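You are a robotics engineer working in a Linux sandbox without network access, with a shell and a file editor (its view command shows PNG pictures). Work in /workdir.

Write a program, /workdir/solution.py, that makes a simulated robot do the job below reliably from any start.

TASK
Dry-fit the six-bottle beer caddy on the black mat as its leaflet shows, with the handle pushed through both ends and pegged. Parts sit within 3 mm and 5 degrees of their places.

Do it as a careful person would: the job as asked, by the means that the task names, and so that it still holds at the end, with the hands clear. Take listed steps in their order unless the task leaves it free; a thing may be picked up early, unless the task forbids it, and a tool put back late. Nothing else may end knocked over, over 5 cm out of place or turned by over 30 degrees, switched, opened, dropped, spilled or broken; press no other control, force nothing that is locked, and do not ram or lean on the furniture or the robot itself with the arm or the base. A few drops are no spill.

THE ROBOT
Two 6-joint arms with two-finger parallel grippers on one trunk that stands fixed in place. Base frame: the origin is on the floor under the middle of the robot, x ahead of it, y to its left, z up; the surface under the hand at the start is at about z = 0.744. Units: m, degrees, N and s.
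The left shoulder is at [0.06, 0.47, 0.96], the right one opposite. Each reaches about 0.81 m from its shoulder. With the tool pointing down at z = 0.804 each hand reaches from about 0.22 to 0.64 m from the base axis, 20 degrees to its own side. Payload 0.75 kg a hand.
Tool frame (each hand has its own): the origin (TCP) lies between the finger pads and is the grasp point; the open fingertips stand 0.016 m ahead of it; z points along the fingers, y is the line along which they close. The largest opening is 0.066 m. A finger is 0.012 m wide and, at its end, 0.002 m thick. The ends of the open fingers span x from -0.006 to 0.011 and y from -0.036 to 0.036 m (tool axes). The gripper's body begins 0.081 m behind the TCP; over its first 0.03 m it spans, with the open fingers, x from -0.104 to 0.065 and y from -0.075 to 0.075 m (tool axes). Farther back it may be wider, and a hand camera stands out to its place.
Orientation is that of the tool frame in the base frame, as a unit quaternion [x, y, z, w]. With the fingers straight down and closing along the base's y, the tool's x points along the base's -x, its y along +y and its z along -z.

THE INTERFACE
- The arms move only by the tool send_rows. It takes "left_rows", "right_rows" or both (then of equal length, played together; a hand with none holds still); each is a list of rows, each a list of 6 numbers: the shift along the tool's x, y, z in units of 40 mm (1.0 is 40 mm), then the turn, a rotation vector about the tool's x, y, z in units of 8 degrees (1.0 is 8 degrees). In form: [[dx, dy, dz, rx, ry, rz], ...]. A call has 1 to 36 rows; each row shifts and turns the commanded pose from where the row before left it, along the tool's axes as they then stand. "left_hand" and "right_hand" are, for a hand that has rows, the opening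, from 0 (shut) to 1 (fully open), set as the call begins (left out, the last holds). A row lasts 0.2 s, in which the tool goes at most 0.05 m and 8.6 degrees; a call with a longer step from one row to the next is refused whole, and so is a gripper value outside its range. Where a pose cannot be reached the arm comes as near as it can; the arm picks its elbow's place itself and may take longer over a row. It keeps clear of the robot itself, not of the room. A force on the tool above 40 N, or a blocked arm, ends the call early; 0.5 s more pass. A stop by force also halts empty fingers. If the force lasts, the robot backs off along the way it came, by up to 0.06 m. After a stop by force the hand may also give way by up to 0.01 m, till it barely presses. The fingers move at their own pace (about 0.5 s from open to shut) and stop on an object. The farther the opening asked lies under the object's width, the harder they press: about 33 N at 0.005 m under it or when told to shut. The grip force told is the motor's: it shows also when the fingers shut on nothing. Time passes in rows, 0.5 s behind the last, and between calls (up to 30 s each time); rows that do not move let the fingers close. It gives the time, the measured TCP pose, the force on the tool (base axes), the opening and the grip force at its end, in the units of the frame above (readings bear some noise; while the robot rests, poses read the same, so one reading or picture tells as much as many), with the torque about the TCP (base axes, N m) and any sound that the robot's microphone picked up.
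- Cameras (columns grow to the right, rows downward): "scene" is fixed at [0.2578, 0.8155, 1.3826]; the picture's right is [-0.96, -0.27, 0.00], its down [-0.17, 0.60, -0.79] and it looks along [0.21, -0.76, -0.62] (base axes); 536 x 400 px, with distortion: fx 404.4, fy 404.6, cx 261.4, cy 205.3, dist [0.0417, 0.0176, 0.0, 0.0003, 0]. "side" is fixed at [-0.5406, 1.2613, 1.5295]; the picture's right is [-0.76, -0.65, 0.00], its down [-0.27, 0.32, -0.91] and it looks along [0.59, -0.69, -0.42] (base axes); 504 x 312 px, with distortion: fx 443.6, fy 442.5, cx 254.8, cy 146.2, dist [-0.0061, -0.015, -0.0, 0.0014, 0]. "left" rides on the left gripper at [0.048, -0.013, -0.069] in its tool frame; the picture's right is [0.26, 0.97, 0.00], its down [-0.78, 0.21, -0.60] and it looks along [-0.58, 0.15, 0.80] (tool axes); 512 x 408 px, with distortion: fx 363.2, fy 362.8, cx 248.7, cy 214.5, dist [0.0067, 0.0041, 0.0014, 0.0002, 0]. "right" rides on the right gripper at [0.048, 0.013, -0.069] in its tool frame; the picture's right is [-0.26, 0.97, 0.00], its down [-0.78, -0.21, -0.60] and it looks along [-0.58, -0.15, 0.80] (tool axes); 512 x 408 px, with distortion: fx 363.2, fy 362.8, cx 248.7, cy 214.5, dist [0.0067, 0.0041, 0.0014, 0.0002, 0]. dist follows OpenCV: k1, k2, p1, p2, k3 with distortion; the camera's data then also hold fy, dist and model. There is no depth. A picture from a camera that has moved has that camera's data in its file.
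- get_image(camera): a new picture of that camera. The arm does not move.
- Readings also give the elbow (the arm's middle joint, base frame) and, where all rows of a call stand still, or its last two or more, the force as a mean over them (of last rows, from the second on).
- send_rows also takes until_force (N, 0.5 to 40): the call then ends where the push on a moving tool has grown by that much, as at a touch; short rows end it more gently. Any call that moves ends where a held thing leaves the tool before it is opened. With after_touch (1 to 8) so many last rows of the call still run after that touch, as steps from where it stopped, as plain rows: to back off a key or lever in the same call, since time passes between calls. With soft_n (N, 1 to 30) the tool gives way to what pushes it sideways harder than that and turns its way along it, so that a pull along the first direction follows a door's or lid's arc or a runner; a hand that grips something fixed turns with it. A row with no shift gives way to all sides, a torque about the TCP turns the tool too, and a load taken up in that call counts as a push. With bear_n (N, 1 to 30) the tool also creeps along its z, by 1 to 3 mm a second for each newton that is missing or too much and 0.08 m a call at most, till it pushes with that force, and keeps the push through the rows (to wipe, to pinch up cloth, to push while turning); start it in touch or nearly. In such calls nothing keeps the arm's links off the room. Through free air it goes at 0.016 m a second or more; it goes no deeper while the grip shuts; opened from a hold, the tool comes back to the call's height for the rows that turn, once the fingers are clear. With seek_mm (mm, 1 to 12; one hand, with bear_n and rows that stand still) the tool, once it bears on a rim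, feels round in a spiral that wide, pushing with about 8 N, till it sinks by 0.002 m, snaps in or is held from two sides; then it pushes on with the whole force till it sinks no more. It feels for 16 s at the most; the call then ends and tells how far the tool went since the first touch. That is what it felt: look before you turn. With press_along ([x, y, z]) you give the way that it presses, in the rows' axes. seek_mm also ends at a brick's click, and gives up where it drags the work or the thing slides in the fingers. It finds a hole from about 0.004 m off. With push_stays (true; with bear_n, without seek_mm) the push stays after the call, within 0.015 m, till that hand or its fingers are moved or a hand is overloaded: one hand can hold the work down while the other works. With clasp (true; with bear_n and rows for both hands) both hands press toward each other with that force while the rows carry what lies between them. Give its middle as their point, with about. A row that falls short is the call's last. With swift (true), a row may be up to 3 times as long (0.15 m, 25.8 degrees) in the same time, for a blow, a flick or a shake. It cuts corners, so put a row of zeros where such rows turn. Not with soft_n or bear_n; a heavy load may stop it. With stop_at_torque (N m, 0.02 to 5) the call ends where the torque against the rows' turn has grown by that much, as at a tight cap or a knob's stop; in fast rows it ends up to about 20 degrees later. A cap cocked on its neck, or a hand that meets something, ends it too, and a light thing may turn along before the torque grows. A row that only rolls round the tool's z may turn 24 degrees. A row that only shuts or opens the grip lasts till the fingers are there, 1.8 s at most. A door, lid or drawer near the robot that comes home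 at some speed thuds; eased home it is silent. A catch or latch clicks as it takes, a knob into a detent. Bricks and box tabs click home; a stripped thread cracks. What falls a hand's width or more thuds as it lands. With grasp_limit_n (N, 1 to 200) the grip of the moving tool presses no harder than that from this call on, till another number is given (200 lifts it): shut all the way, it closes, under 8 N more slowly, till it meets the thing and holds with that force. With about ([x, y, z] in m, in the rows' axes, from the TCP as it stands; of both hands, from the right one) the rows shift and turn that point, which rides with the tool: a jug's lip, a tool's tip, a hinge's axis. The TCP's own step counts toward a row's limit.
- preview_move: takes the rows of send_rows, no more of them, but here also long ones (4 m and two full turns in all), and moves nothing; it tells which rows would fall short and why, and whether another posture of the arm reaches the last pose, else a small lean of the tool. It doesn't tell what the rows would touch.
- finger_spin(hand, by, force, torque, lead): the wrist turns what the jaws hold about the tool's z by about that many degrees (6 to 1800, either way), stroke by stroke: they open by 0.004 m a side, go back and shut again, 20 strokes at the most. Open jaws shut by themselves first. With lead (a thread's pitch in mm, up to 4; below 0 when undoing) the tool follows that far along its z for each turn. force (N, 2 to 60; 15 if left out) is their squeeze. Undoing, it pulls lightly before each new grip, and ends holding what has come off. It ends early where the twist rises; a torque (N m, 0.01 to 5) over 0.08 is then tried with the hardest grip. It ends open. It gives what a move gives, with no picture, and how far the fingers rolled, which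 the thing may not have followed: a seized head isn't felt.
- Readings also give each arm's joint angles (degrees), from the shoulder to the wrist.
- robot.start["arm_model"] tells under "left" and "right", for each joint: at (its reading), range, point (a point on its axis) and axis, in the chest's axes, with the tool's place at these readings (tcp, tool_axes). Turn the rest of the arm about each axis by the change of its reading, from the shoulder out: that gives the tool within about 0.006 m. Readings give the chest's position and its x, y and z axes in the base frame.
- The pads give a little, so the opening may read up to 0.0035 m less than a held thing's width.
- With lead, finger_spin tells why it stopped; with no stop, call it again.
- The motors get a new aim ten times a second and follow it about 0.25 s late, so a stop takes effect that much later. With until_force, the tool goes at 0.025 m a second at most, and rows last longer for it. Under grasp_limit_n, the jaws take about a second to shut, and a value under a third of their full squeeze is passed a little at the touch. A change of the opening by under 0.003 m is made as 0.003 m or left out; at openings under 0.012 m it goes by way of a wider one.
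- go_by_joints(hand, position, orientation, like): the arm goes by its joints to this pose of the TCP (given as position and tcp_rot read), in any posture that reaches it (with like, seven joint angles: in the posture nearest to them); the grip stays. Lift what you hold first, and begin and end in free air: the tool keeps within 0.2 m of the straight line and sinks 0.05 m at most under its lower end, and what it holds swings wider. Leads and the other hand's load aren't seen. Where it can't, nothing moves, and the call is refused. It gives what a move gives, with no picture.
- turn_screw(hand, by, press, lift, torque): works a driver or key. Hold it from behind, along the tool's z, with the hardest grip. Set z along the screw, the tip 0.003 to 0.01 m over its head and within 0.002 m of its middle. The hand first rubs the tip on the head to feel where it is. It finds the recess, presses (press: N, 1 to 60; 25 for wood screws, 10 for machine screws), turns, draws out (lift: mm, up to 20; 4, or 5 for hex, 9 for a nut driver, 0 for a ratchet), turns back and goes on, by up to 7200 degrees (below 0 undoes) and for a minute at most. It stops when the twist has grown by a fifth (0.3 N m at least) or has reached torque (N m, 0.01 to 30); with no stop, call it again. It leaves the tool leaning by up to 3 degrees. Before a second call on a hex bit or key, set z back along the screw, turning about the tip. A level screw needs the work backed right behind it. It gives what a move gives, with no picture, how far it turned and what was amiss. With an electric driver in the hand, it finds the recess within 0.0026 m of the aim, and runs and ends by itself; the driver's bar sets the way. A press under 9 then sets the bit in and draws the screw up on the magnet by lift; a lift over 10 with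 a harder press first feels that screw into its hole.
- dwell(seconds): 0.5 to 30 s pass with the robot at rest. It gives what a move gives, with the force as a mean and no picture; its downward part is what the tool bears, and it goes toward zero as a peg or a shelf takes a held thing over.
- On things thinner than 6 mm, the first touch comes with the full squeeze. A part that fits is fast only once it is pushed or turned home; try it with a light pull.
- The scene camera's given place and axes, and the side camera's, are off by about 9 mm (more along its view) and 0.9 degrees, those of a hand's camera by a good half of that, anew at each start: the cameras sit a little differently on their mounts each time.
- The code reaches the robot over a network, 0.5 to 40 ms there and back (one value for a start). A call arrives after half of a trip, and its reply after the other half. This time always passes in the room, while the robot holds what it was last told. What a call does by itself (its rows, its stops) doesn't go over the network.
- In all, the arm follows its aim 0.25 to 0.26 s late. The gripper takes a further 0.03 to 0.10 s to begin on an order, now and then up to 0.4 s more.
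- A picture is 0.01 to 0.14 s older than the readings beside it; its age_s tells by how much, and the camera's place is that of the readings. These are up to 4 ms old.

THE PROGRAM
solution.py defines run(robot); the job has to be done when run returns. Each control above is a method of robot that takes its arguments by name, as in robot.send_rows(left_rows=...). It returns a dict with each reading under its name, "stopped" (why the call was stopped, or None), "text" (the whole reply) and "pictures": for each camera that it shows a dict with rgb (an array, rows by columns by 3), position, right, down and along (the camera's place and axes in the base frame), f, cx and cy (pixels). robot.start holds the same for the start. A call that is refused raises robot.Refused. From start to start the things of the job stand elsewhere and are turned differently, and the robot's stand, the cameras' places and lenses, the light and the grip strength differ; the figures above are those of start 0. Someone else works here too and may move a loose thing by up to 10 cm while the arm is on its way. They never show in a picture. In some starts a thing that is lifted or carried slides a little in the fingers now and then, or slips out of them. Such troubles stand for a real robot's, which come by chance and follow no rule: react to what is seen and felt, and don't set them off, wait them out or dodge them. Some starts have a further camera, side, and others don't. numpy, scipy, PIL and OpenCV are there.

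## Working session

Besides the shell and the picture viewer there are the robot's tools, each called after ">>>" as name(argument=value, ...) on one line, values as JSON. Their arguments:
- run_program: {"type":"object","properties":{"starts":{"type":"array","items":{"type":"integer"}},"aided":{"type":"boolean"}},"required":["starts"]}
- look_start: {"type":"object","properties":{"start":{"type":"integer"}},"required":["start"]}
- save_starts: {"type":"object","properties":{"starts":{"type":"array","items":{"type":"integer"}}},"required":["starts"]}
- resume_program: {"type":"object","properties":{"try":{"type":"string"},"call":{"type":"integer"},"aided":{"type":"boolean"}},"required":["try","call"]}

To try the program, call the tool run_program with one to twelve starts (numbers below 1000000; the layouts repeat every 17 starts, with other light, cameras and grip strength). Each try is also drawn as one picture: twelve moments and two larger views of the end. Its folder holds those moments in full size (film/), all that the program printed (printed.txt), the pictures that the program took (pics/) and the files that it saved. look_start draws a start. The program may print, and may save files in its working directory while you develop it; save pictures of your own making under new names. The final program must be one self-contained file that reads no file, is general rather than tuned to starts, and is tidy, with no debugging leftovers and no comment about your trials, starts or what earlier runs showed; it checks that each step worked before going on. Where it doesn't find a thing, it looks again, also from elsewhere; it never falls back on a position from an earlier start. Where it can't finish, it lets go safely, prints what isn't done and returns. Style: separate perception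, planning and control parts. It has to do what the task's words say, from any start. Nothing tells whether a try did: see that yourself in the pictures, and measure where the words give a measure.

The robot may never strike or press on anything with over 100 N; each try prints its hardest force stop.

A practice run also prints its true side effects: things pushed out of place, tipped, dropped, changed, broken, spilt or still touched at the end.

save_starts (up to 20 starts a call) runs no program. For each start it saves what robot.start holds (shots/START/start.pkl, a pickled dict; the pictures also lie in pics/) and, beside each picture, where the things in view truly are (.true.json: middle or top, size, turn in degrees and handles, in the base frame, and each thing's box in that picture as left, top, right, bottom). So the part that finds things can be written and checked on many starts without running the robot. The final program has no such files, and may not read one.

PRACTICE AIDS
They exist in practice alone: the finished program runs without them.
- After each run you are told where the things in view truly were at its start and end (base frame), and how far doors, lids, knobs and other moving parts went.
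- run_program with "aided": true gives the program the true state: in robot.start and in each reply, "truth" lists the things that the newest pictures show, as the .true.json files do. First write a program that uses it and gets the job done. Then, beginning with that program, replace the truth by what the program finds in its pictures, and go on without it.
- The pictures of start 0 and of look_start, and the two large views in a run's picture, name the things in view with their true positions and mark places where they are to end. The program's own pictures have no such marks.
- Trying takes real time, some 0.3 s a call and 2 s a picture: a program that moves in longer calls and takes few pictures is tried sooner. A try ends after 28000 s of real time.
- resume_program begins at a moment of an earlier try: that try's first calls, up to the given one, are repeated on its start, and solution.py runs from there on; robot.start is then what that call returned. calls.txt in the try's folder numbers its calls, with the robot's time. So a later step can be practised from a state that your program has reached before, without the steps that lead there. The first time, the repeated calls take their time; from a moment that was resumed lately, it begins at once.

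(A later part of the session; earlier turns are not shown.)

```bash
cd /workdir; cat src/d_belief.py src/e_track.py
```

```text
# ---------------------------------------------------------------- perception: what is believed, and how surely

def spread(place, turn):
    """Standard deviations of a small step from those of its shift (mm) and turn (degrees)."""
    return np.r_[np.broadcast_to(place, 3) * MM, np.broadcast_to(turn, 3) * DEG]


class Belief:
    """One Kalman filter over the errors of everything that is estimated."""

    def __init__(self):
        self.cov = np.zeros((0, 0))
        self.members = []

    def add(self, member, deviations):
        first = len(self.cov)
        self.cov = np.pad(self.cov, (0, len(deviations)))
        slot = slice(first, len(self.cov))
        self.cov[slot, slot] = np.diag(np.square(deviations))
        self.members.append(member)
        return slot

    def correct(self, step):
        for member in self.members:
            member.correct(step[member.slot])

    def save(self):
        return self.cov.copy(), [member.value.copy() for member in self.members]

    def restore(self, saved):
        self.cov = saved[0].copy()
        for member, value in zip(self.members, saved[1]):
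            member.value = value.copy()

    def gain(self, rows, weights):
        """The columns that the rows touch, and the matrix that turns their weighted sum into a correction."""
        used = np.flatnonzero(np.any(rows != 0, 0))
        info = (rows[:, used].T * weights) @ rows[:, used]
        return used, info, self.cov[:, used] @ np.linalg.inv(np.eye(len(used)) + info @ self.cov[np.ix_(used, used)])

    def narrowed(self, rows, weights):
        """The covariance after measurements with these rows and weights."""
        used, info, gain = self.gain(rows, weights)
        cov = self.cov - gain @ info @ self.cov[used]
        return (cov + cov.T) / 2

    def measure(self, rows, misses, deviations):
        weights = 1 / np.square(deviations)
        used, _, gain = self.gain(rows, weights)
        self.correct(gain @ (rows[:, used].T @ (weights * misses)))
        self.cov = self.narrowed(rows, weights)


class Lens:
    """The errors of a camera's focal length (as a share) and of its centre (pixels)."""

    def __init__(self, belief):
        self.value = np.zeros(3)
        self.slot = belief.add(self, [0.008, 2.0, 2.0])

    def correct(self, step):
        self.value = self.value + step


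class Frame:
    """Something rigid. Its value is its pose in its parent's axes."""

    def __init__(self, belief, parent, value, deviations):
        self.belief, self.parent, self.value = belief, parent, value
        self.slot = belief.add(self, deviations)

    def correct(self, step):
        self.value = self.value @ twist(step)

    @property
    def pose(self):
        return self.value if self.parent is None else self.parent.pose @ self.value

    def motion(self):
        """How each error moves this frame: rows of shift and turn about the base's origin."""
        out = np.zeros((6, len(self.belief.cov))) if self.parent is None else self.parent.motion()
        out[:, self.slot] = adjoint(self.pose)
        return out

    def against(self, other, at):
        """How each error moves this frame against another, in the axes of the pose 'at'."""
        return adjoint(inv(at)) @ (self.motion() - other.motion())

    def doubt(self, other, at=None):
        """Standard deviations of this frame's place and turn against another."""
        rows = self.against(other, self.pose if at is None else at)
        return np.sqrt(np.abs(np.sum(rows @ self.belief.cov * rows, 1)))

    def attach(self, parent):
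        """From now on this frame moves with another parent."""
        change = np.eye(len(self.belief.cov))
        change[self.slot] = self.against(parent, self.pose)
        self.belief.cov = change @ self.belief.cov @ change.T
        self.parent, self.value = parent, inv(parent.pose) @ self.pose

    def relabel(self, turn):
        """Gives the frame other axes."""
        change = np.eye(len(self.belief.cov))
        change[self.slot, self.slot] = adjoint(inv(turn))
        self.belief.cov, self.value = change @ self.belief.cov @ change.T, self.value @ turn

    def disturb(self, deviations, at=None):
        """Adds doubt, given in the axes of the pose 'at'."""
        carry = np.eye(6) if at is None else adjoint(inv(self.pose) @ at)
        self.belief.cov[self.slot, self.slot] += carry * np.square(deviations) @ carry.T

    def reset(self, pose, deviations):
        """Forgets what was known: the frame is at about this pose."""
        self.value = inv(self.parent.pose) @ pose
        self.belief.cov[self.slot] = self.belief.cov[:, self.slot] = 0
        self.disturb(deviations)

    def constrain(self, other, at, misses, deviations):
        """Takes in that this frame has to move by the misses against another, where the deviation is finite."""
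        known = np.isfinite(deviations)
        self.belief.measure(self.against(other, at)[known], np.asarray(misses)[known], deviations[known])


class Body(Frame):
    """A solid in the scene. A part also has a kind."""

    def __init__(self, belief, parent, value, deviations, shape, kind=None):
        super().__init__(belief, parent, value, deviations)
        self.shape, self.kind = shape, kind
        self.lost = False
        self.place = None  # where it belongs, in the floor's axes, once it is fitted

    @property
    def root(self):
        """The frame with which this one stands or moves."""
        if self.kind is FLOOR or isinstance(self.parent, Hand):
            return self
        return self.parent

    @property
    def boxes(self):
        return self.shape.boxes.at(self.pose)

    def play(self):
        """How a part may have shifted unseen, and the pose in whose axes that is told."""
        if isinstance(self.parent, Hand):
            return spread((6, 1, 6), (2, 6, 2)), self.parent.pose @ frame(place=PAD)
        if self.place is not None and self.kind is not FLOOR:
            return spread((1.5, 1, 3), (2.5, 1, 0.7)), self.pose
        return spread((8, 8, 0.5), (0.3, 0.3, 4)), frame(place=self.pose[:3, 3])


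class Hand(Frame):
    """A tool frame. Its value is a wobble on top of the joints' readings, offsets and give under load."""

    WOBBLE, PLAY = spread(0.7, 0.12), np.array([0.12, 0.15, 0.15, 0.25, 0.25, 0.25]) * DEG

    class Joints:
        def __init__(self, belief, linkage):
            self.belief, self.linkage, self.value = belief, linkage, np.zeros(18)
            self.slot = belief.add(self, np.r_[np.array([0.8, 1.0, 1.2, 2, 2, 2]) * DEG, Hand.PLAY,
                                               np.array([0, 0.1, 0.15, 0.5, 0.5, 0.5]) * DEG])
            self.read = np.zeros(6)

        def correct(self, step):
            self.value = self.value + step

        def mix(self, read):
            return np.hstack([np.eye(6), np.eye(6), np.diag(self.linkage.loads(read))])

        def true(self, read):
            return read + self.mix(read) @ self.value

        def state(self):
            key = (self.read.tobytes(), self.value.tobytes())
            if getattr(self, "key", None) != key:
                q = self.true(self.read)
                self.key, self.known = key, (q, self.linkage.tool(q), self.linkage.screws(q) @ self.mix(self.read))
            return self.known

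        @property
        def pose(self):
            return self.state()[1]

        def motion(self):
            out = np.zeros((6, len(self.belief.cov)))
            out[:, self.slot] = self.state()[2]
            return out

    def __init__(self, belief, name):
        self.name, self.linkage = name, Linkage(name)
        super().__init__(belief, Hand.Joints(belief, self.linkage), np.eye(4), self.WOBBLE)
        self.opening = FULL_OPEN

    @property
    def q(self):
        """The joint angles that the arm truly has."""
        return self.parent.state()[0]

    def reading_for(self, q):
        """What the joints read when the tool is truly where the angles q put it."""
        q = self.linkage.joints(self.linkage.tool(q) @ inv(self.value))
        return q - (self.parent.true(q) - q)

    def follow(self, reply):
        """Takes in a reading; the tool's pose tells the joint angles more finely than they are given."""
        read = np.delete(reply[self.name + "_joint angles"], 2) * DEG
        tool = self.linkage.tool(read)
        told = frame(Rotation.from_quat(reply[self.name + "_tcp_rot"]).as_matrix(), reply[self.name + "_position"])
        rows = np.vstack([adjoint(inv(tool)) @ self.linkage.screws(read) / spread(0.06, 0.035)[:, None], np.eye(6) / (0.03 * DEG)])
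        read = read + np.linalg.lstsq(rows, np.r_[gap(tool, told) / spread(0.06, 0.035), np.zeros(6)], rcond=None)[0]
        self.opening = max(reply[self.name + "_gripper_width"], 0)
        self.move(read)

    def move(self, read):
        """The farther the arm moves, the less its old wobble tells."""
        kept = np.exp(-max(norm(read - self.parent.read) - 0.15 * DEG, 0) / 0.6)
        self.parent.read = read
        play = np.arange(6, 12) + self.parent.slot.start
        index, cov = np.r_[play, self.slot], self.belief.cov
        cov[index] *= kept
        cov[:, index] *= kept
        cov[index, index] += (1 - kept ** 2) * np.r_[self.PLAY, self.WOBBLE] ** 2
        self.parent.value[6:12] *= kept
        self.value = blend(np.eye(4), self.value, kept)

    def fingers(self):
        return [(shape, self.pose @ shift(y=side * self.opening / 2)) for side, shape in FINGERS.items()]


class Camera(Frame):
    def __init__(self, belief, parent, value):
        super().__init__(belief, parent, value, spread((6, 6, 10), 0.7) if parent is None else spread((3, 3, 8), 0.55))
        self.lens = Lens(belief)


class World:
    """The robot, the bench and the parts, as far as they are known."""

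    def __init__(self, start):
        self.belief = Belief()
        self.hands = {name: Hand(self.belief, name) for name in HANDS}
        self.follow(start)
        self.cameras, self.pictures = {}, {name: Picture(data) for name, data in start["pictures"].items()}
        for name, picture in self.pictures.items():
            hand = self.hands.get(name)
            self.cameras[name] = Camera(self.belief, hand, inv(hand.pose) @ picture.told if hand else picture.told)
        self.bench, self.bodies = None, []

    def follow(self, reply):
        for hand in self.hands.values():
            hand.follow(reply)

    def furnish(self, bench):
        """Expects the racks, and the parts in them, on a bench at about this pose."""
        self.bench = Frame(self.belief, None, bench, spread((10, 10, 3), (0.15, 0.15, 1)))
        self.mat = Body(self.belief, self.bench, np.eye(4), spread((5, 5, 0.2), (0.02, 0.02, 2)), MAT)
        self.bodies = [Body(self.belief, self.bench, np.eye(4), spread((1, 1, 0.3), 0.05), shape) for shape in RACKS]
        self.bodies.append(self.mat)
        for kind, pose, play in RACKED:
            part = Body(self.belief, self.bench, pose, spread(0.3, 0.2), kind.shape, kind)
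            part.disturb(spread((*play[:2], 0), (0, 0, play[2])))
            self.bodies.append(part)
        for _ in PEG.places:
            self.bodies.append(Body(self.belief, self.bench, np.eye(4), spread(1, 1), PEG.shape, PEG))
            self.bodies[-1].lost = True
        self.floor = self.parts(FLOOR)[0]
        self.floor.place = np.eye(4)

    def parts(self, kind=None):
        return [body for body in self.bodies if body.kind and kind in (None, body.kind)]

    def fitted(self, kind=None):
        return [part for part in self.parts(kind) if part.place is not None]

    def present(self):
        return [body for body in self.bodies if not body.lost]

    def family(self, body):
        return [each for each in self.present() if body in (each, each.parent)]

    def held(self, hand):
        return next((body for body in self.bodies if body.parent is hand), None)

    def other(self, hand):
        return next(each for each in self.hands.values() if each is not hand)

    def slack(self, body):
        """How much room a body is given beyond its outline."""
        return 4 * MM if body.kind is PEG and body.parent is self.bench else 0.0


# ---------------------------------------------------------------- perception: matching edges

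class Evidence:
    """How much edge (pixels) of a body a picture should show, and which share of it is there beyond chance.

    Both are given for all edges, and then for those that tell the body's place along each of its axes."""

    def __init__(self, amount=np.zeros(4), found=np.zeros(4)):
        self.amount, self.found = amount, found
        self.support = found / np.maximum(amount, 1e-6)

    def __add__(self, other):
        return Evidence(self.amount + other.amount, self.found + other.found)

    @property
    def margin(self):
        return self.found - 0.25 * self.amount

    @property
    def against(self):
        return self.margin[0] < -12 or np.any(self.found[1:] - 0.15 * self.amount[1:] < -4)


class Sighting:
    """One picture, set against what the world is believed to be."""

    def __init__(self, world, name, picture):
        self.world, self.belief, self.picture, self.name = world, world.belief, picture, name
        self.camera = world.cameras[name]
        self.rng = np.random.default_rng(0)
        self.play = {body: self.belief.cov[body.slot, body.slot].copy() for body in world.bodies}
        self.evidence = {}

    def solids(self):
        """What can be seen: (frame, shape, pose) of the bodies and the fingers, and the boxes of the arms."""
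        solids = [(body, body.shape, body.pose) for body in self.world.present()]
        screens = []
        for hand in self.world.hands.values():
            solids += [(hand, shape, pose) for shape, pose in hand.fingers()]
            if hand is not self.camera.parent:
                screens += [hand.linkage.hand(hand.opening).at(hand.pose), hand.linkage.links(hand.q)]
            else:
                screens += [roots.at(hand.pose @ shift(y=side * hand.opening / 2)) for side, roots in FINGER_ROOTS.items()]
        return solids, Boxes.join(screens)

    def stretches(self, frames, firm=None, spacing=12, margin=3):
        """The visible edges of some frames, with how each error moves their pixels.

        Firm edges are those that the body's own play leaves in place; firm=None takes all."""
        lens, picture, eye = self.camera.lens, self.picture, self.camera.pose
        picture.set_lens(lens.value)
        solids, screens = self.solids()
        wanted = [k for k, solid in enumerate(solids) if solid[0] in frames]
        seen = Stretches(picture, eye, [solid[1:] for solid in solids], wanted, screens, spacing, margin)
        pull = picture.flow(local(eye, seen.point)) @ eye[:3, :3].T
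        pull = np.concatenate([pull, np.cross(seen.point[:, None], pull)], 2)
        flow, own = np.zeros((len(pull), 2, len(self.belief.cov))), self.camera.motion()
        still, axis = np.ones(len(pull), bool), np.ones((len(pull), 4))
        for k in np.unique(seen.owner):
            body, mine = solids[k][0], seen.owner == k
            flow[mine] = pull[mine] @ (body.motion() - own)
            rows = np.einsum("ni,nij->nj", seen.normal[mine], pull[mine]) @ adjoint(body.pose)
            axis[mine, 1:] = unit(rows[:, :3]) ** 2
            if body in self.play and body.root is not body:
                still[mine] = np.sum(rows @ self.play[body] * rows, 1) < 2.0 ** 2
        flow[:, :, lens.slot] = np.dstack([seen.pixel - picture.centre, np.tile(np.eye(2), (len(pull), 1, 1))])
        seen.add(flow=flow, rows=np.einsum("ni,nij->nj", seen.normal, flow), firm=still, axis=axis,
                 edge=seen.edge + 1000 * seen.owner, owner=np.array([frames.index(solids[k][0]) for k in seen.owner], int))
        if firm is not None:
            seen.keep(still == firm)
        return seen

    def worth(self, seen, trust=1.0):
        """The weight of each stretch: those of one edge share its bias."""
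        trust = trust * np.minimum(seen.length / 10, 1) * np.where(seen.crowded(), 0.15, 1)
        _, edge = np.unique(seen.edge, return_inverse=True)
        scale = self.picture.focal[0] / norm(seen.point - self.camera.pose[:3, 3])
        bias = 0.3 ** 2 + (0.2 * MM * scale) ** 2
        return trust / (0.4 ** 2 + bias * np.bincount(edge, trust)[edge] / 2)

    def search(self, frames, firm, start, blur):
        """The correction that lays the edges best on those of the picture; None if there is no need to search."""
        seen = self.stretches(frames, firm, spacing=20, margin=-25 if blur > 3 else 0)
        if len(seen) < 2:
            return None
        seen.keep(self.rng.permutation(len(seen))[:220])
        used = np.flatnonzero(np.any(seen.flow != 0, (0, 1)))
        values, vectors = np.linalg.eigh(self.belief.cov[np.ix_(used, used)])
        whiten = vectors[:, values > 1e-14] / np.sqrt(values[values > 1e-14])
        root = self.belief.cov[:, used] @ whiten
        moves = seen.flow.reshape(-1, len(root)) @ root
        squares, modes = np.linalg.eigh(moves.T @ moves / len(seen))
        count = min(np.sum(squares > 1.0), 7)
        if count == 0:
            return None
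        sizes, modes = np.sqrt(squares[-count:]), modes.T[-count:]
        now, moves = modes @ whiten.T @ start[used], (modes @ moves.T).astype(np.float32)
        maps, layers = self.picture.edge_maps(blur), self.picture.layers(seen.normal)
        weights, pixels = (seen.length / 20).astype(np.float32), seen.pixel.astype(np.float32)

        def score(steps):
            shifted = pixels + (steps.astype(np.float32) @ moves).reshape(len(steps), -1, 2)
            return self.picture.lookup(maps, shifted, layers) @ weights - 0.15 * np.sum((steps + now) ** 2, 1)

        width = np.ones(count) * 1.3 if blur > 3 else np.minimum(1.2, 3 / sizes)
        number = int(np.clip(150 * np.prod(np.maximum(width * sizes / blur, 1)), 600, 20000))
        steps = self.rng.normal(size=(number, count)) * width * self.rng.uniform(0.3, 1.2, (number, 1))
        for jitter in (1.2, 0.8, 0.5, 0.3):
            best = steps[np.argsort(-score(steps))[:50]]
            noise = self.rng.normal(size=(1000, count)) * np.minimum(jitter * blur / sizes, 0.4)
            steps = np.vstack([best, np.repeat(best, 20, 0) + noise])
        return start + root @ (steps[np.argmax(score(steps))] @ modes)

    def solve(self, seen, start, sigma):
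        """The correction that fits the stretches to the steps that lie about sigma from them."""
        likely = seen.strength * np.exp(-0.5 * ((seen.offset - seen.moved[:, None]) / sigma) ** 2)
        total = likely.sum(1)
        misses = np.sum(likely * seen.offset, 1) / np.maximum(total, 1e-9)
        seen.add(weight=self.worth(seen, total / (total + 0.08)) / max(sigma, 1) ** 2)
        used, _, gain = self.belief.gain(seen.rows, seen.weight)
        step = gain @ (seen.rows[:, used].T @ (seen.weight * (misses + seen.rows @ start)))
        seen.add(moved=seen.rows @ (step - start))
        return step

    def probe(self, frames, firm=None):
        """The stretches, with the colour steps that lie across them."""
        seen = self.stretches(frames, firm)
        offset, strength = self.picture.steps(seen.pixel, seen.normal, seen.length, 8)
        seen.add(offset=offset, strength=strength, moved=np.zeros(len(seen)))
        return seen

    @staticmethod
    def weigh(seen, count):
        """The evidence for each of the frames."""
        near = np.abs(seen.offset - seen.moved[:, None])
        hit = np.max(seen.strength * np.exp(-0.5 * (near / 1.0) ** 2), 1, initial=0)
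        chance = np.sum(seen.strength * ((near > 2.5) & (near < 8)), 1) * 0.2
        amounts = [seen.axis.T * seen.length * (seen.owner == k) for k in range(count)]
        return [Evidence(amount.sum(1), amount @ (hit - chance)) for amount in amounts]

    def lay(self, frames, firm=None):
        """Fits the frames' edges to the picture, and keeps the result as far as the picture bears it out."""
        saved, step = self.belief.save(), np.zeros(len(self.belief.cov))

        def move_to(new):
            self.belief.restore(saved)
            self.belief.correct(new)
            return new

        searched = False
        for blur in (4, 2.5):
            found = self.search(frames, firm, step, blur)
            if found is not None:
                step, searched = move_to(found), True
        for sigmas in ((2.5, 2, 1.5), (1.5, 1.1, 0.9)):
            seen, start = self.probe(frames, firm), step
            if len(seen) < 2:
                move_to(0 * step)
                return False
            for sigma in sigmas:
                step = self.solve(seen, start, sigma)
            move_to(step)
        for k, evidence in enumerate(self.weigh(seen, len(frames))):
            doubted = evidence.margin < (np.array([10, 5, 5, 5]) if searched and len(frames) == 1 else -3)
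            seen.keep((seen.owner != k) | np.all(seen.axis[:, doubted] < 0.3, 1))
        if len(seen) < 2 or sum(self.weigh(seen, len(frames)), Evidence()).margin[0] < (10 if searched else 0):
            move_to(0 * step)
            return False
        move_to(self.solve(seen, start, 0.8))
        self.belief.cov = self.belief.narrowed(seen.rows, seen.weight)
        return True

    def absorb(self):
        """Takes in the edges that stand firmly together, and the loose ones body by body, the plainest first."""
        bodies = self.world.present()
        seen = self.stretches(bodies, spacing=25, margin=-10)
        firm, loose = (np.bincount(seen.owner, seen.length * mask, len(bodies)) for mask in (seen.firm, ~seen.firm))
        groups = [(amount / 2, [body], False) for body, amount in zip(bodies, loose)]
        for root in {body.root: None for body in bodies}:
            family = [k for k, body in enumerate(bodies) if body.root is root and firm[k] > 0]
            groups.append((firm[family].sum(), [bodies[k] for k in family], True))
        for amount, frames, still in sorted(groups, key=lambda group: -group[0]):
            if amount > 10:
                self.lay(frames, still)
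        self.assess()

    def assess(self):
        bodies = self.world.present()
        self.evidence = dict(zip(bodies, self.weigh(self.probe(bodies), len(bodies))))
        self.eye = self.camera.pose

    def total(self, bodies):
        return sum((self.evidence[body] for body in bodies), Evidence())

    def regain(self, body):
        """Looks near its last place for a body that is not there, and for what is fitted to it."""
        frames = self.world.family(body)
        saved, known, before, overall = self.belief.save(), self.evidence, self.total(frames), self.total(self.evidence)
        body.disturb(*body.play())
        if self.lay(frames):
            self.assess()
            after = self.total(frames)
            gain = min(after.margin[0] - max(before.margin[0], 0), self.total(self.evidence).margin[0] - overall.margin[0])
            if after.support[0] > 0.35 and not after.against and gain > 15:
                return True
        self.belief.restore(saved)
        self.evidence, self.eye = known, self.camera.pose
        return False

    def review(self, recent=None):
        """Looks again for the caddy, and for the parts that can shift, if the picture speaks against them."""
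        floor, family = self.world.floor, self.world.family(self.world.floor)
        if self.total(family).margin[0] < 0.08 * self.total(family).amount[0] - 10:
            self.regain(floor)
        free = [part for part in self.evidence if part.kind and (part.place is None or part.kind is PANEL or part is recent)]
        for part in sorted(free, key=lambda each: self.evidence[each].margin[0]):
            if self.evidence[part].against:
                self.regain(part)
```

```bash
cd /workdir; cat src/g_space.py src/h_fit.py
```

```text
# ---------------------------------------------------------------- planning: free space and ways through it

class Trouble(Exception):
    """A step did not work out."""


class Space:
    """What one arm, with what it carries, has to keep clear of."""

    SWEEP = np.array([0.65, 0.65, 0.5, 0.22, 0.3, 0.16])  # about how far each joint moves the hand, m per radian
    SAFE = 25 * MM

    def __init__(self, world, hand, opening=None, load=None, ignored=(), others=None):
        """load: (part, its pose in the tool's axes); others: boxes in the place of the other arm."""
        self.linkage = hand.linkage
        self.gripper = hand.linkage.hand(hand.opening if opening is None else opening)
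        self.load = load and load[0].shape.boxes.at(load[1])
        self.sweep = self.SWEEP + (norm(self.load.poses[:, :3, 3]) + norm(self.load.halves)).max() * 0.6 if load else self.SWEEP
        ignored = [*ignored, load and load[0]]
        things = [body.boxes.grown(world.slack(body)) for body in world.present() if body not in ignored]
        bench = Boxes.join([TABLE, SURROUNDINGS.grown(5 * MM)]).at(world.bench.pose)
        self.obstacles = Boxes.join([TRUNK, bench, *things, *([self.arm_of(world.other(hand))] if others is None else others)])

    @staticmethod
    def arm_of(hand, q=None, opening=None, margin=8 * MM):
        q = hand.q if q is None else q
        gripper = hand.linkage.hand(hand.opening if opening is None else opening)
        return Boxes.join([hand.linkage.links(q).grown(margin), gripper.at(hand.linkage.tool(q)).grown(margin)])

    def clearance(self, q, enough=SAFE):
        """The least gap that the arm and its load keep; -1 beyond the joints' limits."""
        upper, fore, wrist, tool = self.linkage.frames(q)
        upper, fore, wrist = (boxes.at(pose) for boxes, pose in zip(Linkage.LINKS, (upper, fore, wrist)))
        carried = Boxes.join([self.gripper, self.load] if self.load else [self.gripper]).at(tool)
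        out = np.minimum(Boxes.join([fore, wrist, carried]).clearance(self.obstacles, enough), carried.clearance(upper, enough))
        if self.load:
            out = np.minimum(out, self.load.at(tool).clearance(fore, enough))
        return np.where(self.linkage.leeway(q) < 0, -1, out)

    def reach(self, tools, enough=SAFE):
        """For rows of tool poses that follow each other: the joint angles, and the least clearance of each row."""
        q = self.linkage.joints(tools)
        good = np.all(self.linkage.leeway(q) > 0, -1) & np.all(np.abs(np.diff(q, axis=-2)) < 40 * DEG, (-1, -2))
        clear = np.full(good.shape, -1.0)
        if good.any():
            clear[good] = self.clearance(q[good], enough).min(-1)
        return q, clear

    def length(self, a, b):
        return norm((b - a) * self.sweep)

    def route(self, start, goal, patience=1500):
        """Corners of a free way in joint space. Near its ends the way may be as narrow as they are."""
        ends = np.array([start, goal])
        floors = np.minimum(self.clearance(ends), self.SAFE)
        if floors[1] < 0:
            raise Trouble("the goal is not free")
        floors = floors - 0.3 * np.abs(floors) - 0.2 * MM
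        rng = np.random.default_rng(0)

        def free_part(a, b):
            """The last free point on the line from a to b."""
            line = np.linspace(a, b, int(self.length(a, b) / 0.012) + 2)[1:]
            needed = np.minimum((floors + 0.12 * self.length(line[:, None], ends)).min(1), self.SAFE)
            for first in range(0, len(line), 24):
                blocked = np.flatnonzero(self.clearance(line[first:first + 24]) < needed[first:first + 24])
                if len(blocked):
                    return line[first + blocked[0] - 3] if first + blocked[0] >= 3 else a
            return b

        def joined(a, b):
            return np.array_equal(free_part(a, b), b)

        def escape(end):
            """A point up from an end, or back along its fingers."""
            tool = self.linkage.tool(end)
            away = unit(rng.uniform(0, 1) * EZ - rng.uniform(0, 1) * tool[:3, 2] + rng.normal(0, 0.25, 3))
            return self.linkage.joints(moved(tool, away * rng.uniform(0.03, 0.2)))

        if joined(start, goal):
            return [start, goal]
        trees = [[(end, None)] for end in ends]

        def grow(tree, aim):
            near = int(np.argmin(self.length(np.array([node for node, _ in tree]), aim)))
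            new = free_part(tree[near][0], aim)
            if not np.array_equal(new, tree[near][0]):
                tree.append((new, near))
            return np.array_equal(new, aim)

        def branch(tree):
            nodes, k = [], len(tree) - 1
            while k is not None:
                nodes.append(tree[k][0])
                k = tree[k][1]
            return nodes

        for turn in range(patience):
            side = turn % 2
            if turn < 8 or rng.random() < 0.4:
                aim = escape(trees[side][rng.integers(len(trees[side]))][0])
            else:
                aim = start + (goal - start) * rng.random() + rng.normal(0, min(0.25 + turn / 150, 1), 6) * [0.6, 0.6, 0.6, 1, 1, 1]
            size = len(trees[side])
            grow(trees[side], np.clip(aim, *(self.linkage.LIMITS + [0.01, -0.01]).T))
            if len(trees[side]) > size and grow(trees[1 - side], trees[side][-1][0]):
                return self.shortened(branch(trees[0])[::-1] + branch(trees[1])[1:], joined, rng)
        raise Trouble("no free way was found")

    def shortened(self, corners, joined, rng):
        for turn in range(16):
            k = 0
            while turn % 5 == 0 and k < len(corners) - 2:
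                if joined(corners[k], corners[k + 2]):
                    del corners[k + 1]
                else:
                    k += 1
            if len(corners) > 2:
                k = rng.integers(1, len(corners) - 1)
                cut = corners[k] + (corners[k + rng.choice([-1, 1])] - corners[k]) * rng.uniform(0.2, 0.7)
                if joined(corners[k - 1], cut) and joined(cut, corners[k + 1]):
                    corners[k] = cut
        return corners

    def paced(self, corners):
        """Joint angles for each row along a way: slowly where it is narrow, with a rest at each corner."""
        rows = []
        for a, b in zip(corners, corners[1:]):
            line = np.linspace(a, b, int(self.length(a, b) / 0.01) + 3)
            tools = self.linkage.tool(line)
            pace = np.clip(self.clearance(line, 0.05)[1:] * 0.9, 0.012, 0.044)
            turned = norm(rotvec(inv(tools[:-1]) @ tools[1:]))
            time_at = np.r_[0, np.cumsum(np.maximum(norm(np.diff(tools[:, :3, 3], axis=0)) / pace, turned / (8 * DEG)) + 1e-6)]
            shares = np.interp(np.linspace(0, time_at[-1], int(time_at[-1]) + 2)[1:], time_at, np.linspace(0, 1, len(line)))
            rows += [a + (b - a) * share for share in (*shares, 1)]
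        return np.array(rows)


# ---------------------------------------------------------------- planning: how each part goes in

def offset(point, place, turn=(0, 0, 0)):
    """A turn (degrees) about a point of a part, and then a shift (both mm)."""
    return moved(about(np.array(point) * MM, rot(np.array(turn) * DEG)), np.array(place) * MM)


class Stage:
    """One stroke of a fitting: the part's poses, as offsets from its seat, on the way into one support."""

    def __init__(self, mate, tolerance, path, slack, way=-EZ):
        """tolerance: of the first pose, or None where the joint guides; slack: how short (mm) the stroke may end."""
        self.mate, self.tolerance, self.path, self.slack, self.way = mate, tolerance, path, slack * MM, way


class Fitting:
    """One manner of putting a part into its place."""

    def __init__(self, world, place, mates, entry, stages, cost=0.0, end=0):
        """mates: (support, point of the joint in the seated part's axes); stages: a function of the wiggle (mm);
        end: the end of the part that the hand should keep away from."""
        self.world, self.place, self.entry, self.stages, self.cost, self.end = world, place, entry, stages, cost, end
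        self.mates = [(support, np.array(point) * MM) for support, point in mates]

    def seat(self, mate=0):
        """The part's pose when it sits in its supports as these stand."""
        nominal = self.world.floor.pose @ self.place
        points = np.array([point for _, point in self.mates])
        sockets = np.array([local(nominal, apply(support.pose @ inv(support.place) @ self.place, point))
                            for support, point in self.mates])
        turn = rot(np.cross(unit(points[-1] - points[0]), unit(sockets[-1] - sockets[0])))
        return nominal @ frame(turn, sockets[mate] - turn @ points[mate])

    def outline(self):
        """The part's poses from the entry on, without the wiggles."""
        poses = [self.entry]
        for pose in (pose for stage in self.stages(0) for pose in (stage.path[0], stage.path[-1])):
            count = int(norm(gap(poses[-1], pose) / spread(35, 15)) + 0.9)
            poses += [blend(poses[-1], pose, (k + 1) / count) for k in range(count)] or []
        return self.seat() @ np.array([*poses[:-1], pose])


def panel_fittings(world, place):
    tip = (0, 0, -16)

    def stages(wiggle):
        lean = (2.5, 0, 0)
        strokes = [(0, 0, 21), (0, 0, 14.5), (0, wiggle, 13.5), (0, -wiggle, 12.5), (0, 0, 9)]
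        path = [offset(tip, stroke, lean) for stroke in strokes]
        return [Stage(0, spread((1, 0.35, 2), (1, 1, 0.3)), path, 4),
                Stage(0, None, [path[-1], offset(tip, (0, 0, 6)), offset(tip, (0, 0, -2))], 4)]

    return [Fitting(world, place, [(world.floor, tip)], offset(tip, (0, 0, 45)), stages)]


def long_divider_fittings(world, place):
    """It passes between the end panels askew, and may lean toward the robot until it stands in the groove."""
    foot = (0, 0, 0)

    def fitting(lean, skew_):
        def pose(across, up, turn=0):
            return offset(foot, (0, across, up), (0, 0, turn)) @ offset(foot, (0, 0, 0), (lean, 0, 0))

        def stages(wiggle):
            path = [pose(0, 12, skew_ / 3), pose(0, 11), pose(0, 4.5), pose(wiggle, 3.5), pose(-wiggle, 2.5), pose(0, 0)]
            return [Stage(0, spread((0.6, 0.5, 2), (2, 0.4, 0.4)), path, 5)]

        return Fitting(world, place, [(world.floor, foot)], pose(0, 25, skew_), stages, lean / 10)

    return [fitting(lean, skew_) for lean in (0, 8, 14, 19, 24) for skew_ in (27, -27)]


def short_divider_fittings(world, place):
    top = (0, 0, 70)

    def stages(wiggle):
        strokes = [(0, 0, 75), (0, 0, 67), (wiggle / 2, wiggle / 2, 66), (-wiggle / 2, -wiggle / 2, 65), (0, 0, 58)]
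        path = [offset(top, stroke) for stroke in strokes]
        return [Stage(0, spread((0.8, 0.8, 2), 0.7), path, 6), Stage(0, None, [path[-1], offset(top, (0, 0, -2))], 4)]

    return [Fitting(world, place, [(world.fitted(LONG)[0], top)], offset(top, (0, 0, 100)), stages)]


def panel_mates(world, place, end, height):
    """The joints with both end panels, the one at the given end first."""
    panels = sorted(world.fitted(PANEL), key=lambda panel: -end * panel.place[0, 3])
    return [(panel, (side * MORTISE, 0, height - place[2, 3] / MM)) for panel, side in zip(panels, (end, -end))]


def spanning(end, height, along, first, second, across=0):
    """The offset of a part between the panels whose ends are so much (mm) above the height."""
    return offset((0, 0, 0), (along, across, height + (first + second) / 2), (0, end * (first - second) / (2 * MORTISE) / -DEG, 0))


def slat_fittings(world, place):
    """One shoulder goes in first and leans its panel outward a little, which makes room for the other.

    The tenons are then laid against the posts, which lead them into the slots."""
    lift, outward = 118 - place[2, 3] / MM, np.sign(place[1, 3])

    def fitting(end, drop):
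        def stages(wiggle):
            strokes = [(-3, -0.7, 5, 14), (-3, -0.7, -10, 6), (0.5 + wiggle, -0.4, -10, 5), (0.5 + wiggle, -0.4, -10, -9),
                       (0, wiggle, -11, -11), (0, wiggle, -21, -21), (0, 0.5, -27, -27)]
            path = [spanning(end, lift, end * along, first, second, outward * across) for along, across, first, second in strokes]
            return [Stage(0, spread((0.7, 0.7, 2), (1, 0.5, 0.25)), path, 6),
                    Stage(0, None, [path[-1], shift(z=(drop - 1) * MM)], 4)]

        return Fitting(world, place, panel_mates(world, place, end, 100), spanning(end, lift, 0, 25, 30), stages, drop / 15, end)

    return [fitting(end, drop) for end in (1, -1) for drop in (*range(0, int(lift) - 30, 22), lift - 26)]


def rail_fittings(world, place):
    def fitting(end):
        def stages(wiggle):
            first = [(0, 4, 17), (0, -1.5, 12), (wiggle, -2.5, 11), (-wiggle, -3.5, 10), (0, -7, 6)]
            second = [(0, -7, 5), (0, -8, -1.5), (wiggle, -9, -2.5), (-wiggle, -9, -3.5), (0, -11, -9), (0, -16, -16)]
            return [Stage(mate, spread((0.35, 0.8, 2), (1, 0.5, 0.25)),
                          [spanning(end, 15, end * along, a, b) for along, a, b in strokes], 4)
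                    for mate, strokes in enumerate((first, second))]

        return Fitting(world, place, panel_mates(world, place, end, 105), spanning(end, 15, 0, 25, 35), stages, end=end)

    return [fitting(end) for end in (1, -1)]


def handle_fittings(world, place):
    def fitting(end):
        def pose(reached, across=0, up=0):
            return offset((0, 0, 0), (end * (reached - 147.3), across, up + 0.75))

        def stages(wiggle):
            def through(mate, face):
                strokes = [(-5, 0, 0), (1.5, 0, 0), (2, wiggle, wiggle), (2.5, -wiggle, wiggle), (3, -wiggle, -wiggle),
                           (3.5, wiggle, -wiggle), (4, 0, 0), (9, 0, 0)]
                return Stage(mate, spread((2, 0.35, 0.35), 0.6), [pose(face + a, b, c) for a, b, c in strokes], 4, end * EX)

            return [through(0, -118), Stage(0, None, [pose(-109), pose(90)], 8, end * EX), through(1, 106),
                    Stage(1, None, [pose(115), pose(147.3)], 3, end * EX)]

        return Fitting(world, place, panel_mates(world, place, -end, 216.1), pose(-150), stages, end=end)

    return [fitting(end) for end in (1, -1)]


def peg_fittings(world, place):
    tip = (0, 0, -26)

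    def fitting(drop):
        def stages(wiggle):
            strokes = [(0, 0, 30), (0, 0, 24.5), (wiggle, 0, 24), (0, wiggle, 23.5), (-wiggle, 0, 23), (0, -wiggle, 22.5),
                       (0, 0, 22), (0, 0, 17)]
            path = [offset(tip, stroke) for stroke in strokes]
            return [Stage(0, spread((0.3, 0.3, 2), (1.5, 1.5, 30)), path, 4), Stage(0, None, [path[-1], shift(z=drop * MM)], 4)]

        return Fitting(world, place, [(world.fitted(HANDLE)[0], tip)], offset(tip, (0, 0, 55)), stages, drop / 15)

    return [fitting(drop) for drop in (1, 8, 15)]


# The leaflet's steps after the floor: a kind, its fittings, and which of its places are filled, the far ones first.
STEPS = [(PANEL, panel_fittings, (0, 1)), (LONG, long_divider_fittings, (0,)), (SHORT, short_divider_fittings, (0, 1)),
         (PALE, slat_fittings, (0, 1)), (RED, slat_fittings, (0, 1)), (PALE, slat_fittings, (2, 3)),
         (RAIL, rail_fittings, (0, 1)), (HANDLE, handle_fittings, (0,)), (PEG, peg_fittings, (0, 1))]
```

```bash
cd /workdir; cat src/i_grip.py src/j_look.py
```

```text
# ---------------------------------------------------------------- planning: grips and hand-overs

class Pinch:
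    """Grips across one pair of a part's faces, as tool poses in the part's axes. Its twins give further ones."""

    def __init__(self, kind, axis, width, centres, cost=0.0):
        self.width, self.cost = width * MM, cost
        flips, angles = grid([0, np.pi], np.arange(0, 360, 7.5) * DEG)
        turns = np.roll(np.eye(3), axis - 1, 0) @ rz(flips) @ ry(angles)
        poses = frame(turns, np.array(centres)[:, None] * MM - turns @ PAD).reshape(-1, 4, 4)
        gripper = Linkage("left").hand(self.width + 2 * MM)
        palm = Linkage("left").palm.grown(8 * MM)
        self.poses = poses[Boxes.join([gripper, palm]).at(poses).clearance(kind.shape.boxes, MM) > 0]


def flat(xs, zs):
    return [(x, 0, z) for x in xs for z in zs]


def slat_pinches(kind):
    return [Pinch(kind, 1, 12, flat((0, 18, 55, 75, 97), (0,)) + flat((0, 18, 55, 75), (7,))),
            Pinch(kind, 1, 5.8, flat((114, 125.5), (-2,)), 0.3), Pinch(kind, 2, 26, flat((0, 50, 95), (0,)), 1)]


PINCHES = {
    FLOOR: [Pinch(FLOOR, 0, 13.6, [(125.2, 0, -3)])],
    PANEL: [Pinch(PANEL, 1, 12, flat((0, 16, 32), (100, 130, 160)) + flat((0, 14), (190,)) + flat((55,), (60, 90))),
            Pinch(PANEL, 0, 55, flat((0,), (214,)), 2)],
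    LONG: [Pinch(LONG, 1, 6, flat((0, 12, 23, 49, 62, 78, 95), (66, 50)))],
    SHORT: [Pinch(SHORT, 1, 6, flat((0, 20, 40, 57), (61, 48)))],
    PALE: slat_pinches(PALE), RED: slat_pinches(RED),
    RAIL: [Pinch(RAIL, 1, 32, flat((0, 40, 80, 105, 126.5), (0,))),
           Pinch(RAIL, 2, 11, [(x, y, 0) for x in (0, 50, 90, 125) for y in (0, 8)], 0.3)],
    HANDLE: [Pinch(HANDLE, 1, 18, flat((0, 50, 100, 138), (0,))), Pinch(HANDLE, 2, 18, flat((0, 50, 100, 140), (0,)))],
    PEG: [Pinch(PEG, 1, 15, flat((0,), (7, 13, 19))), Pinch(PEG, 1, 8, flat((0,), (-13,)), 1.5)]}
SPARE = 8 * MM  # how much wider than the part the fingers open, at the least


class Hold:
    """One hand's grip on a part."""

    def __init__(self, hand, grip, width, cost=0.0, fitting=None):
        self.hand, self.grip, self.width, self.cost, self.fitting = hand, grip, width, cost, fitting
        self.pose = None  # of the part when the hand takes it over from the other
        self.twin = None  # the turn of the part's axes that the fitting takes


def width_across(kind, grip):
    """How wide the part is between the fingers of a grip."""
    pinches = PINCHES[kind]
    tips = (kind.twins @ grip @ frame(place=PAD))[:, None]
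    apart = [np.min(norm((tips - pinch.poses @ frame(place=PAD))[..., :3, :] * [0, 0.05, 0, 1]).sum(-1)) for pinch in pinches]
    return pinches[int(np.argmin(apart))].width


def shortfall(value, enough):
    return np.where(value < 0, np.inf, np.clip(1 - value / enough, 0, 1) ** 2)


def strain(kind, poses, grips):
    """The cost of the twist that a part's weight puts on the fingers."""
    tools = poses @ grips
    lever = poses[..., :3, :3] @ kind.centre + poses[..., :3, 3] - tools[..., :3, 3] - tools[..., :3, :3] @ PAD
    torque = np.einsum("...ji,...j->...i", tools[..., :3, :3], np.cross(lever, -kind.weight * EZ))
    return np.sum((torque / [0.04, 0.08, 0.08]) ** 2, -1)


class Planner:
    """Chooses how a part gets from where it is into its place."""

    BACK = np.array([12, 30, 55, 85]) * MM
    WAYS = np.array([ry(angle * DEG) @ -EZ for angle in (0, 30, -30, 60, -60)])

    HAND_OVER = 3.0
    GRACE = 1.0 * MM  # by how much the boxes may overlap for a grip that is already taken

    def __init__(self, world, part, fittings):
        self.world, self.part, self.kind, self.fittings = world, part, part.kind, fittings
        self.rng = np.random.default_rng()
        self.expected = 0.0

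    def space(self, hand, width, others=()):
        return Space(self.world, hand, width + SPARE, ignored=[self.part], others=list(others))

    @staticmethod
    def rate(space, tools, grace=0.0):
        """The cost of rows of tool poses that follow each other."""
        q, clear = space.reach(tools, 12 * MM)
        return 4 * shortfall(clear + grace, 12 * MM) + 3 * shortfall(space.linkage.leeway(q).min(-1), 12 * DEG)

    def exits(self, space, tools, grips, grace=0.0):
        """For each tool pose the best straight way of the open fingers off the part, and its cost."""
        steps = frame(place=self.WAYS[:, None] * self.BACK[:, None])
        lines = tools[:, None, None] @ steps
        costs = self.rate(space, np.concatenate([np.broadcast_to(tools[:, None, None], lines[:, :, :1].shape), lines], 2), grace)
        free = space.gripper.at(grips[:, None] @ steps[:, -1]).clearance(self.kind.shape.boxes, 25 * MM)
        costs = 0.5 * costs + 2 * shortfall(free, 25 * MM) + 0.3 * (1 + self.WAYS[:, 2])
        best = np.argmin(costs, 1)
        return lines[np.arange(len(best)), best], costs[np.arange(len(best)), best]

    def options(self, hand, poses, end=0):
        """The cost of each twin of each grip, for a part that goes through the poses to where it rests."""
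        out = []
        for pinch in PINCHES[self.kind]:
            space, grips = self.space(hand, pinch.width), self.kind.twins[:, None] @ pinch.poses
            costs = pinch.cost + strain(self.kind, poses[-1], grips) + 0.5 * (end * grips[..., 0, 3] > 0.01)
            costs[space.linkage.leeway(space.linkage.joints(poses[-1] @ grips)) < 0] = np.inf
            good = np.isfinite(costs)
            costs[good] += np.where(space.reach((poses[-1] @ grips[good])[:, None], MM)[1] > 0, 0, np.inf)
            good = np.isfinite(costs)
            costs[good] += self.rate(space, poses @ grips[good][:, None])
            good = np.isfinite(costs) & (costs <= costs.min(0) + 0.3)
            costs[good] += self.exits(space, poses[-1] @ grips[good], grips[good])[1]
            out.append(np.where(good, costs, np.inf))
        return np.hstack(out)

    def lift(self):
        """The part's poses from where it is free of its neighbours down to where it rests."""
        poses = moved(self.part.pose, np.arange(0.025, 0.3, 0.015)[:, None] * EZ)
        others = Boxes.join([body.boxes for body in self.world.present() if body is not self.part])
        free = self.kind.shape.boxes.at(poses).clearance(others, 15 * MM) >= 15 * MM
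        return np.array([*poses[np.argmax(free)::-2], self.part.pose])

    def holds(self, hand, costs, fitting=None):
        """The grips that have a finite cost, each with its best twin, by their number."""
        pinches = [(pinch, pose) for pinch in PINCHES[self.kind] for pose in pinch.poses]
        twins = np.argmin(costs, 0)
        return {k: Hold(hand, self.kind.twins[twin] @ pinches[k][1], pinches[k][0].width, costs[twin, k], fitting)
                for k, twin in enumerate(twins) if np.isfinite(costs[twin, k])}

    def last_holds(self, hand):
        """For each grip with which the hand can fit the part, the hold in the best fitting."""
        found = {}
        for fitting in self.fittings:
            costs = self.options(hand, fitting.outline(), fitting.end) + fitting.cost
            for k, hold in self.holds(hand, costs, fitting).items():
                if k not in found or hold.cost < found[k].cost:
                    found[k] = hold
        return found

    def present_hold(self):
        """The hold in which the part is, with the best fitting that it allows and the twin of the part that this takes."""
        hand = self.part.parent
        hold, grips = Hold(hand, inv(self.part.value), hand.opening, np.inf), self.kind.twins @ inv(self.part.value)
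        hold.width = width_across(self.kind, hold.grip)
        space = self.space(hand, hold.width)
        for fitting in self.fittings:
            poses = fitting.outline()
            costs = (fitting.cost + 0.5 * (fitting.end * grips[:, 0, 3] > 0.01) + strain(self.kind, poses[-1], grips)
                     + self.rate(space, poses @ grips[:, None], self.GRACE) + self.exits(space, poses[-1] @ grips, grips, self.GRACE)[1])
            if costs.min() < hold.cost:
                hold.cost, hold.fitting, hold.twin = costs.min(), fitting, self.kind.twins[np.argmin(costs)]
        return hold

    def few(self, holds, count):
        """Some good holds, of differing sorts."""
        return sorted(holds, key=lambda hold: hold.cost + self.rng.exponential(1.5))[:count]

    def pairs(self, givers, takers):
        """Pairs of holds that leave each other room, with their cost, the cheapest first."""
        found = []
        for taker in takers:
            grips = self.kind.twins[self.rng.permutation(len(self.kind.twins))[:6]] @ taker.grip
            fingers = taker.hand.linkage.hand(taker.width + 2 * SPARE).at(grips)
            for giver in givers:
                room = fingers.clearance(giver.hand.linkage.hand(giver.width + SPARE).at(giver.grip), 30 * MM)
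                costs = giver.cost + taker.cost + 3 * shortfall(room - 3 * MM, 27 * MM)
                found += [(cost, giver, Hold(taker.hand, grip, taker.width, taker.cost, taker.fitting))
                          for cost, grip in zip(costs, grips) if np.isfinite(cost)]
        return sorted(found, key=lambda pair: pair[0])

    def meeting(self, giver, taker):
        """The cost and the part's pose for handing it from one hold to the other."""
        count = 1500
        turns = np.vstack([rz(self.rng.uniform(-np.pi, np.pi, count)) @ rx(self.rng.normal(0, 0.1, count)),
                           Rotation.random(count, self.rng).as_matrix()])
        middle = (giver.grip[:3, 3] + taker.grip[:3, 3]) / 2
        places = self.rng.uniform([0.3, -0.1, 0.93], [0.48, 0.1, 1.15], (len(turns), 3))
        poses = frame(turns, places - turns @ middle)
        ready = taker.grip @ shift(z=-self.BACK[-1])
        qs = [hold.hand.linkage.joints(poses @ grip) for hold, grip in ((giver, giver.grip), (taker, taker.grip), (taker, ready))]
        costs = (2 * shortfall(np.min([giver.hand.linkage.leeway(q) for q in qs], 0) - 4 * DEG, 25 * DEG)
                 + 0.5 * (strain(self.kind, poses, giver.grip) + strain(self.kind, poses, taker.grip))
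                 + 0.05 * np.sum((qs[0] - giver.hand.q) ** 2, 1) + 0.05 * np.sum(qs[1][:, 3:] ** 2, 1))
        for k in np.argsort(costs)[:8]:
            if np.isfinite(costs[k]):
                arms = [Space.arm_of(hold.hand, q[k], hold.width + SPARE, 0) for hold, q in zip((giver, taker), qs)]
                loaded = Space(self.world, giver.hand, load=(self.part, inv(giver.grip)), others=[taker.hand.linkage.links(qs[1][k])])
                taking = self.space(taker.hand, taker.width, [giver.hand.linkage.links(qs[0][k])])
                if min(loaded.clearance(qs[0][k], 0.04), taking.clearance(qs[1][k], 0.04)) >= 0.04:
                    ways = [self.exits(self.space(hold.hand, hold.width, [arm]), (poses[k] @ hold.grip)[None], hold.grip[None])[1][0]
                            for hold, arm in zip((giver, taker), arms[::-1])]
                    if np.isfinite(sum(ways)):
                        return costs[k] + sum(ways) / 2, poses[k]
        return np.inf, None

    def hand_over(self, pairs, tries=12):
        """The cheapest of the first pairs that can meet: its cost and its two holds."""
        best = (np.inf, [])
        for number, (cost, giver, taker) in enumerate(pairs[:8 * tries]):
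            if cost + self.HAND_OVER > best[0] or (number >= tries and best[1]):
                break
            more, taker.pose = self.meeting(giver, taker)
            best = min(best, (cost + more + self.HAND_OVER, [giver, taker]), key=lambda plan: plan[0])
        return best

    def plan(self):
        """The holds through which the part passes; the last one fits it. If it is held, the first is the present one."""
        hands = self.world.hands.values()
        if isinstance(self.part.parent, Hand):
            present = self.present_hold()
            plans = [(present.cost, [present])]
            if present.cost < self.expected + 3:
                return [present]
            firsts = {hand: {-1: Hold(hand, present.grip, present.width)} if hand is present.hand else {} for hand in hands}
        else:
            firsts, plans = {hand: self.holds(hand, self.options(hand, self.lift())) for hand in hands}, []
        lasts = {hand: self.last_holds(hand) for hand in hands}
        for hand in hands:
            plans += [(first.cost + lasts[hand][k].cost, [first]) for k, first in firsts[hand].items() if k in lasts[hand]]
        for hand in hands:
            other = self.world.other(hand)
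            least = sum(min((hold.cost for hold in holds.values()), default=np.inf) for holds in (firsts[hand], lasts[other]))
            if least + self.HAND_OVER < min((cost for cost, _ in plans), default=np.inf):
                plans.append(self.hand_over(self.pairs(self.few(firsts[hand].values(), 10), self.few(lasts[other].values(), 14))))
        if not any(np.isfinite(cost) for cost, _ in plans):
            plans = [self.by_way_of(self.world.other(hand), firsts[hand], lasts[hand]) for hand in hands]
        cost, holds = min(plans, key=lambda plan: plan[0])
        if not np.isfinite(cost):
            raise Trouble(f"no way was found to bring the {self.kind.name} into its place")
        self.expected = min(hold.cost for each in lasts.values() for hold in each.values())
        return holds

    def by_way_of(self, helper, firsts, lasts):
        """A plan in which one hand changes its grip while the helper holds the part."""
        costs = np.hstack([pinch.cost + strain(self.kind, np.eye(4), pinch.poses) for pinch in PINCHES[self.kind]])
        middles = self.few(self.holds(helper, costs[None]).values(), 60)
        onward = [(middle, self.hand_over(self.pairs([middle], self.few(lasts.values(), 4)), 1)[0]) for middle in middles[:30] if lasts]
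        takers = [Hold(helper, middle.grip, middle.width, cost) for middle, cost in onward if np.isfinite(cost)]
        return self.hand_over(self.pairs(self.few(firsts.values(), 6), takers))


# ---------------------------------------------------------------- planning: where to look from

class Question:
    """How a frame stands against others. Each term is another frame, a pose, and the tolerance in its axes."""

    def __init__(self, world, frame_, *terms):
        self.world, self.frame, self.terms = world, frame_, terms
        self.point = terms[0][1][:3, 3]
        roots = [each.root for each in (frame_, *[term[0] for term in terms]) if isinstance(each, Body)]
        self.bodies = [body for body in world.present() if body.root in roots and norm(body.pose[:3, 3] - self.point) < 0.35]

    def doubt(self, cov=None):
        """What is open of the answer, as a share of the tolerance."""
        rows = np.vstack([self.frame.against(other, at) / tolerance[:, None] for other, at, tolerance in self.terms])
        variances = np.sum(rows @ (self.world.belief.cov if cov is None else cov) * rows, 1)
        return np.sum(variances ** 2) ** 0.25


@contextmanager
def supposing(world, hand, q):
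    """Lets the world be, for a while, as if the arm stood at these joint angles."""
    saved, read = world.belief.save(), hand.parent.read
    hand.move(hand.reading_for(q))
    try:
        yield
    finally:
        world.belief.restore(saved)
        hand.parent.read = read


class Lookout:
    """Finds the posture from which a hand's camera tells the most."""

    def __init__(self, world, hand):
        self.world, self.hand, self.camera = world, hand, world.cameras[hand.name]
        self.rng = np.random.default_rng()

    def eyes(self, point, ranges, number=8000):
        """Camera poses all around a point that look at it."""
        sights = unit(self.rng.normal(size=(number, 3)))
        sights[:, 2] = 0.1 - np.abs(sights[:, 2])
        along = unit(sights + self.rng.normal(0, 0.12, (number, 3)))
        right = unit(np.cross(along, self.rng.normal(size=(number, 3))))
        return frame(np.stack([right, np.cross(along, right), along], 2), point - sights * self.rng.uniform(*ranges, (number, 1)))

    def postures(self, space, eyes, point, count):
        """Free postures for some of the camera poses, rather those that are near the point and have it in plain sight."""
        q = self.hand.linkage.joints(eyes @ inv(self.camera.value))
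        rows = np.flatnonzero(self.hand.linkage.leeway(q) > 4 * DEG)[:1200]
        rows = rows[space.clearance(q[rows]) >= 0.8 * space.SAFE]
        screens = Boxes.join([Space.arm_of(self.world.other(self.hand), margin=0), *[body.boxes for body in self.world.present()]])
        places = eyes[rows, :3, 3]
        ends = point + 0.02 * unit(places - point)
        hidden = [screens.entry(place, end[None])[0] < 1 for place, end in zip(places[:300], ends)]
        costs = (space.length(self.hand.q, q[rows]) * 0.5 + 4 * norm(places - point) + self.rng.exponential(0.4, len(rows)))[:300]
        return q[rows[np.argsort(costs + 0.7 * np.array(hidden))[:count]]]

    def promise(self, question):
        """The doubt that a picture from the present posture would leave."""
        sighting = Sighting(self.world, self.hand.name, self.world.pictures[self.hand.name])
        seen = sighting.stretches(question.bodies, spacing=24, margin=15)
        if len(seen) < 3:
            return question.doubt()
        return question.doubt(self.world.belief.narrowed(seen.rows, sighting.worth(seen, 0.7)))

    def best(self, space, question):
        """The best posture for a question, and the doubt that it leaves."""
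        found = [(np.log(self.promise(question)), self.hand.q)] if space.clearance(self.hand.q) >= 0.6 * space.SAFE else []
        eyes = self.eyes(question.point, (0.13, 0.38))
        for count in (20, 12):
            for q in self.postures(space, eyes, question.point, count):
                effort = 0.1 + 0.15 * space.length(self.hand.q, q)
                with supposing(self.world, self.hand, q):
                    found.append((np.log(self.promise(question)) + effort, q))
            if not found:
                raise Trouble("there is no place to look from")
            found.sort(key=lambda each: each[0])
            steps = self.rng.normal(size=(150, 6)) * spread(25, 8)
            eyes = self.hand.linkage.tool(found[0][1]) @ self.camera.value @ frame(Rotation.from_rotvec(steps[:, 3:]).as_matrix(), steps[:, :3])
        return found[0][1], np.exp(found[0][0])
```

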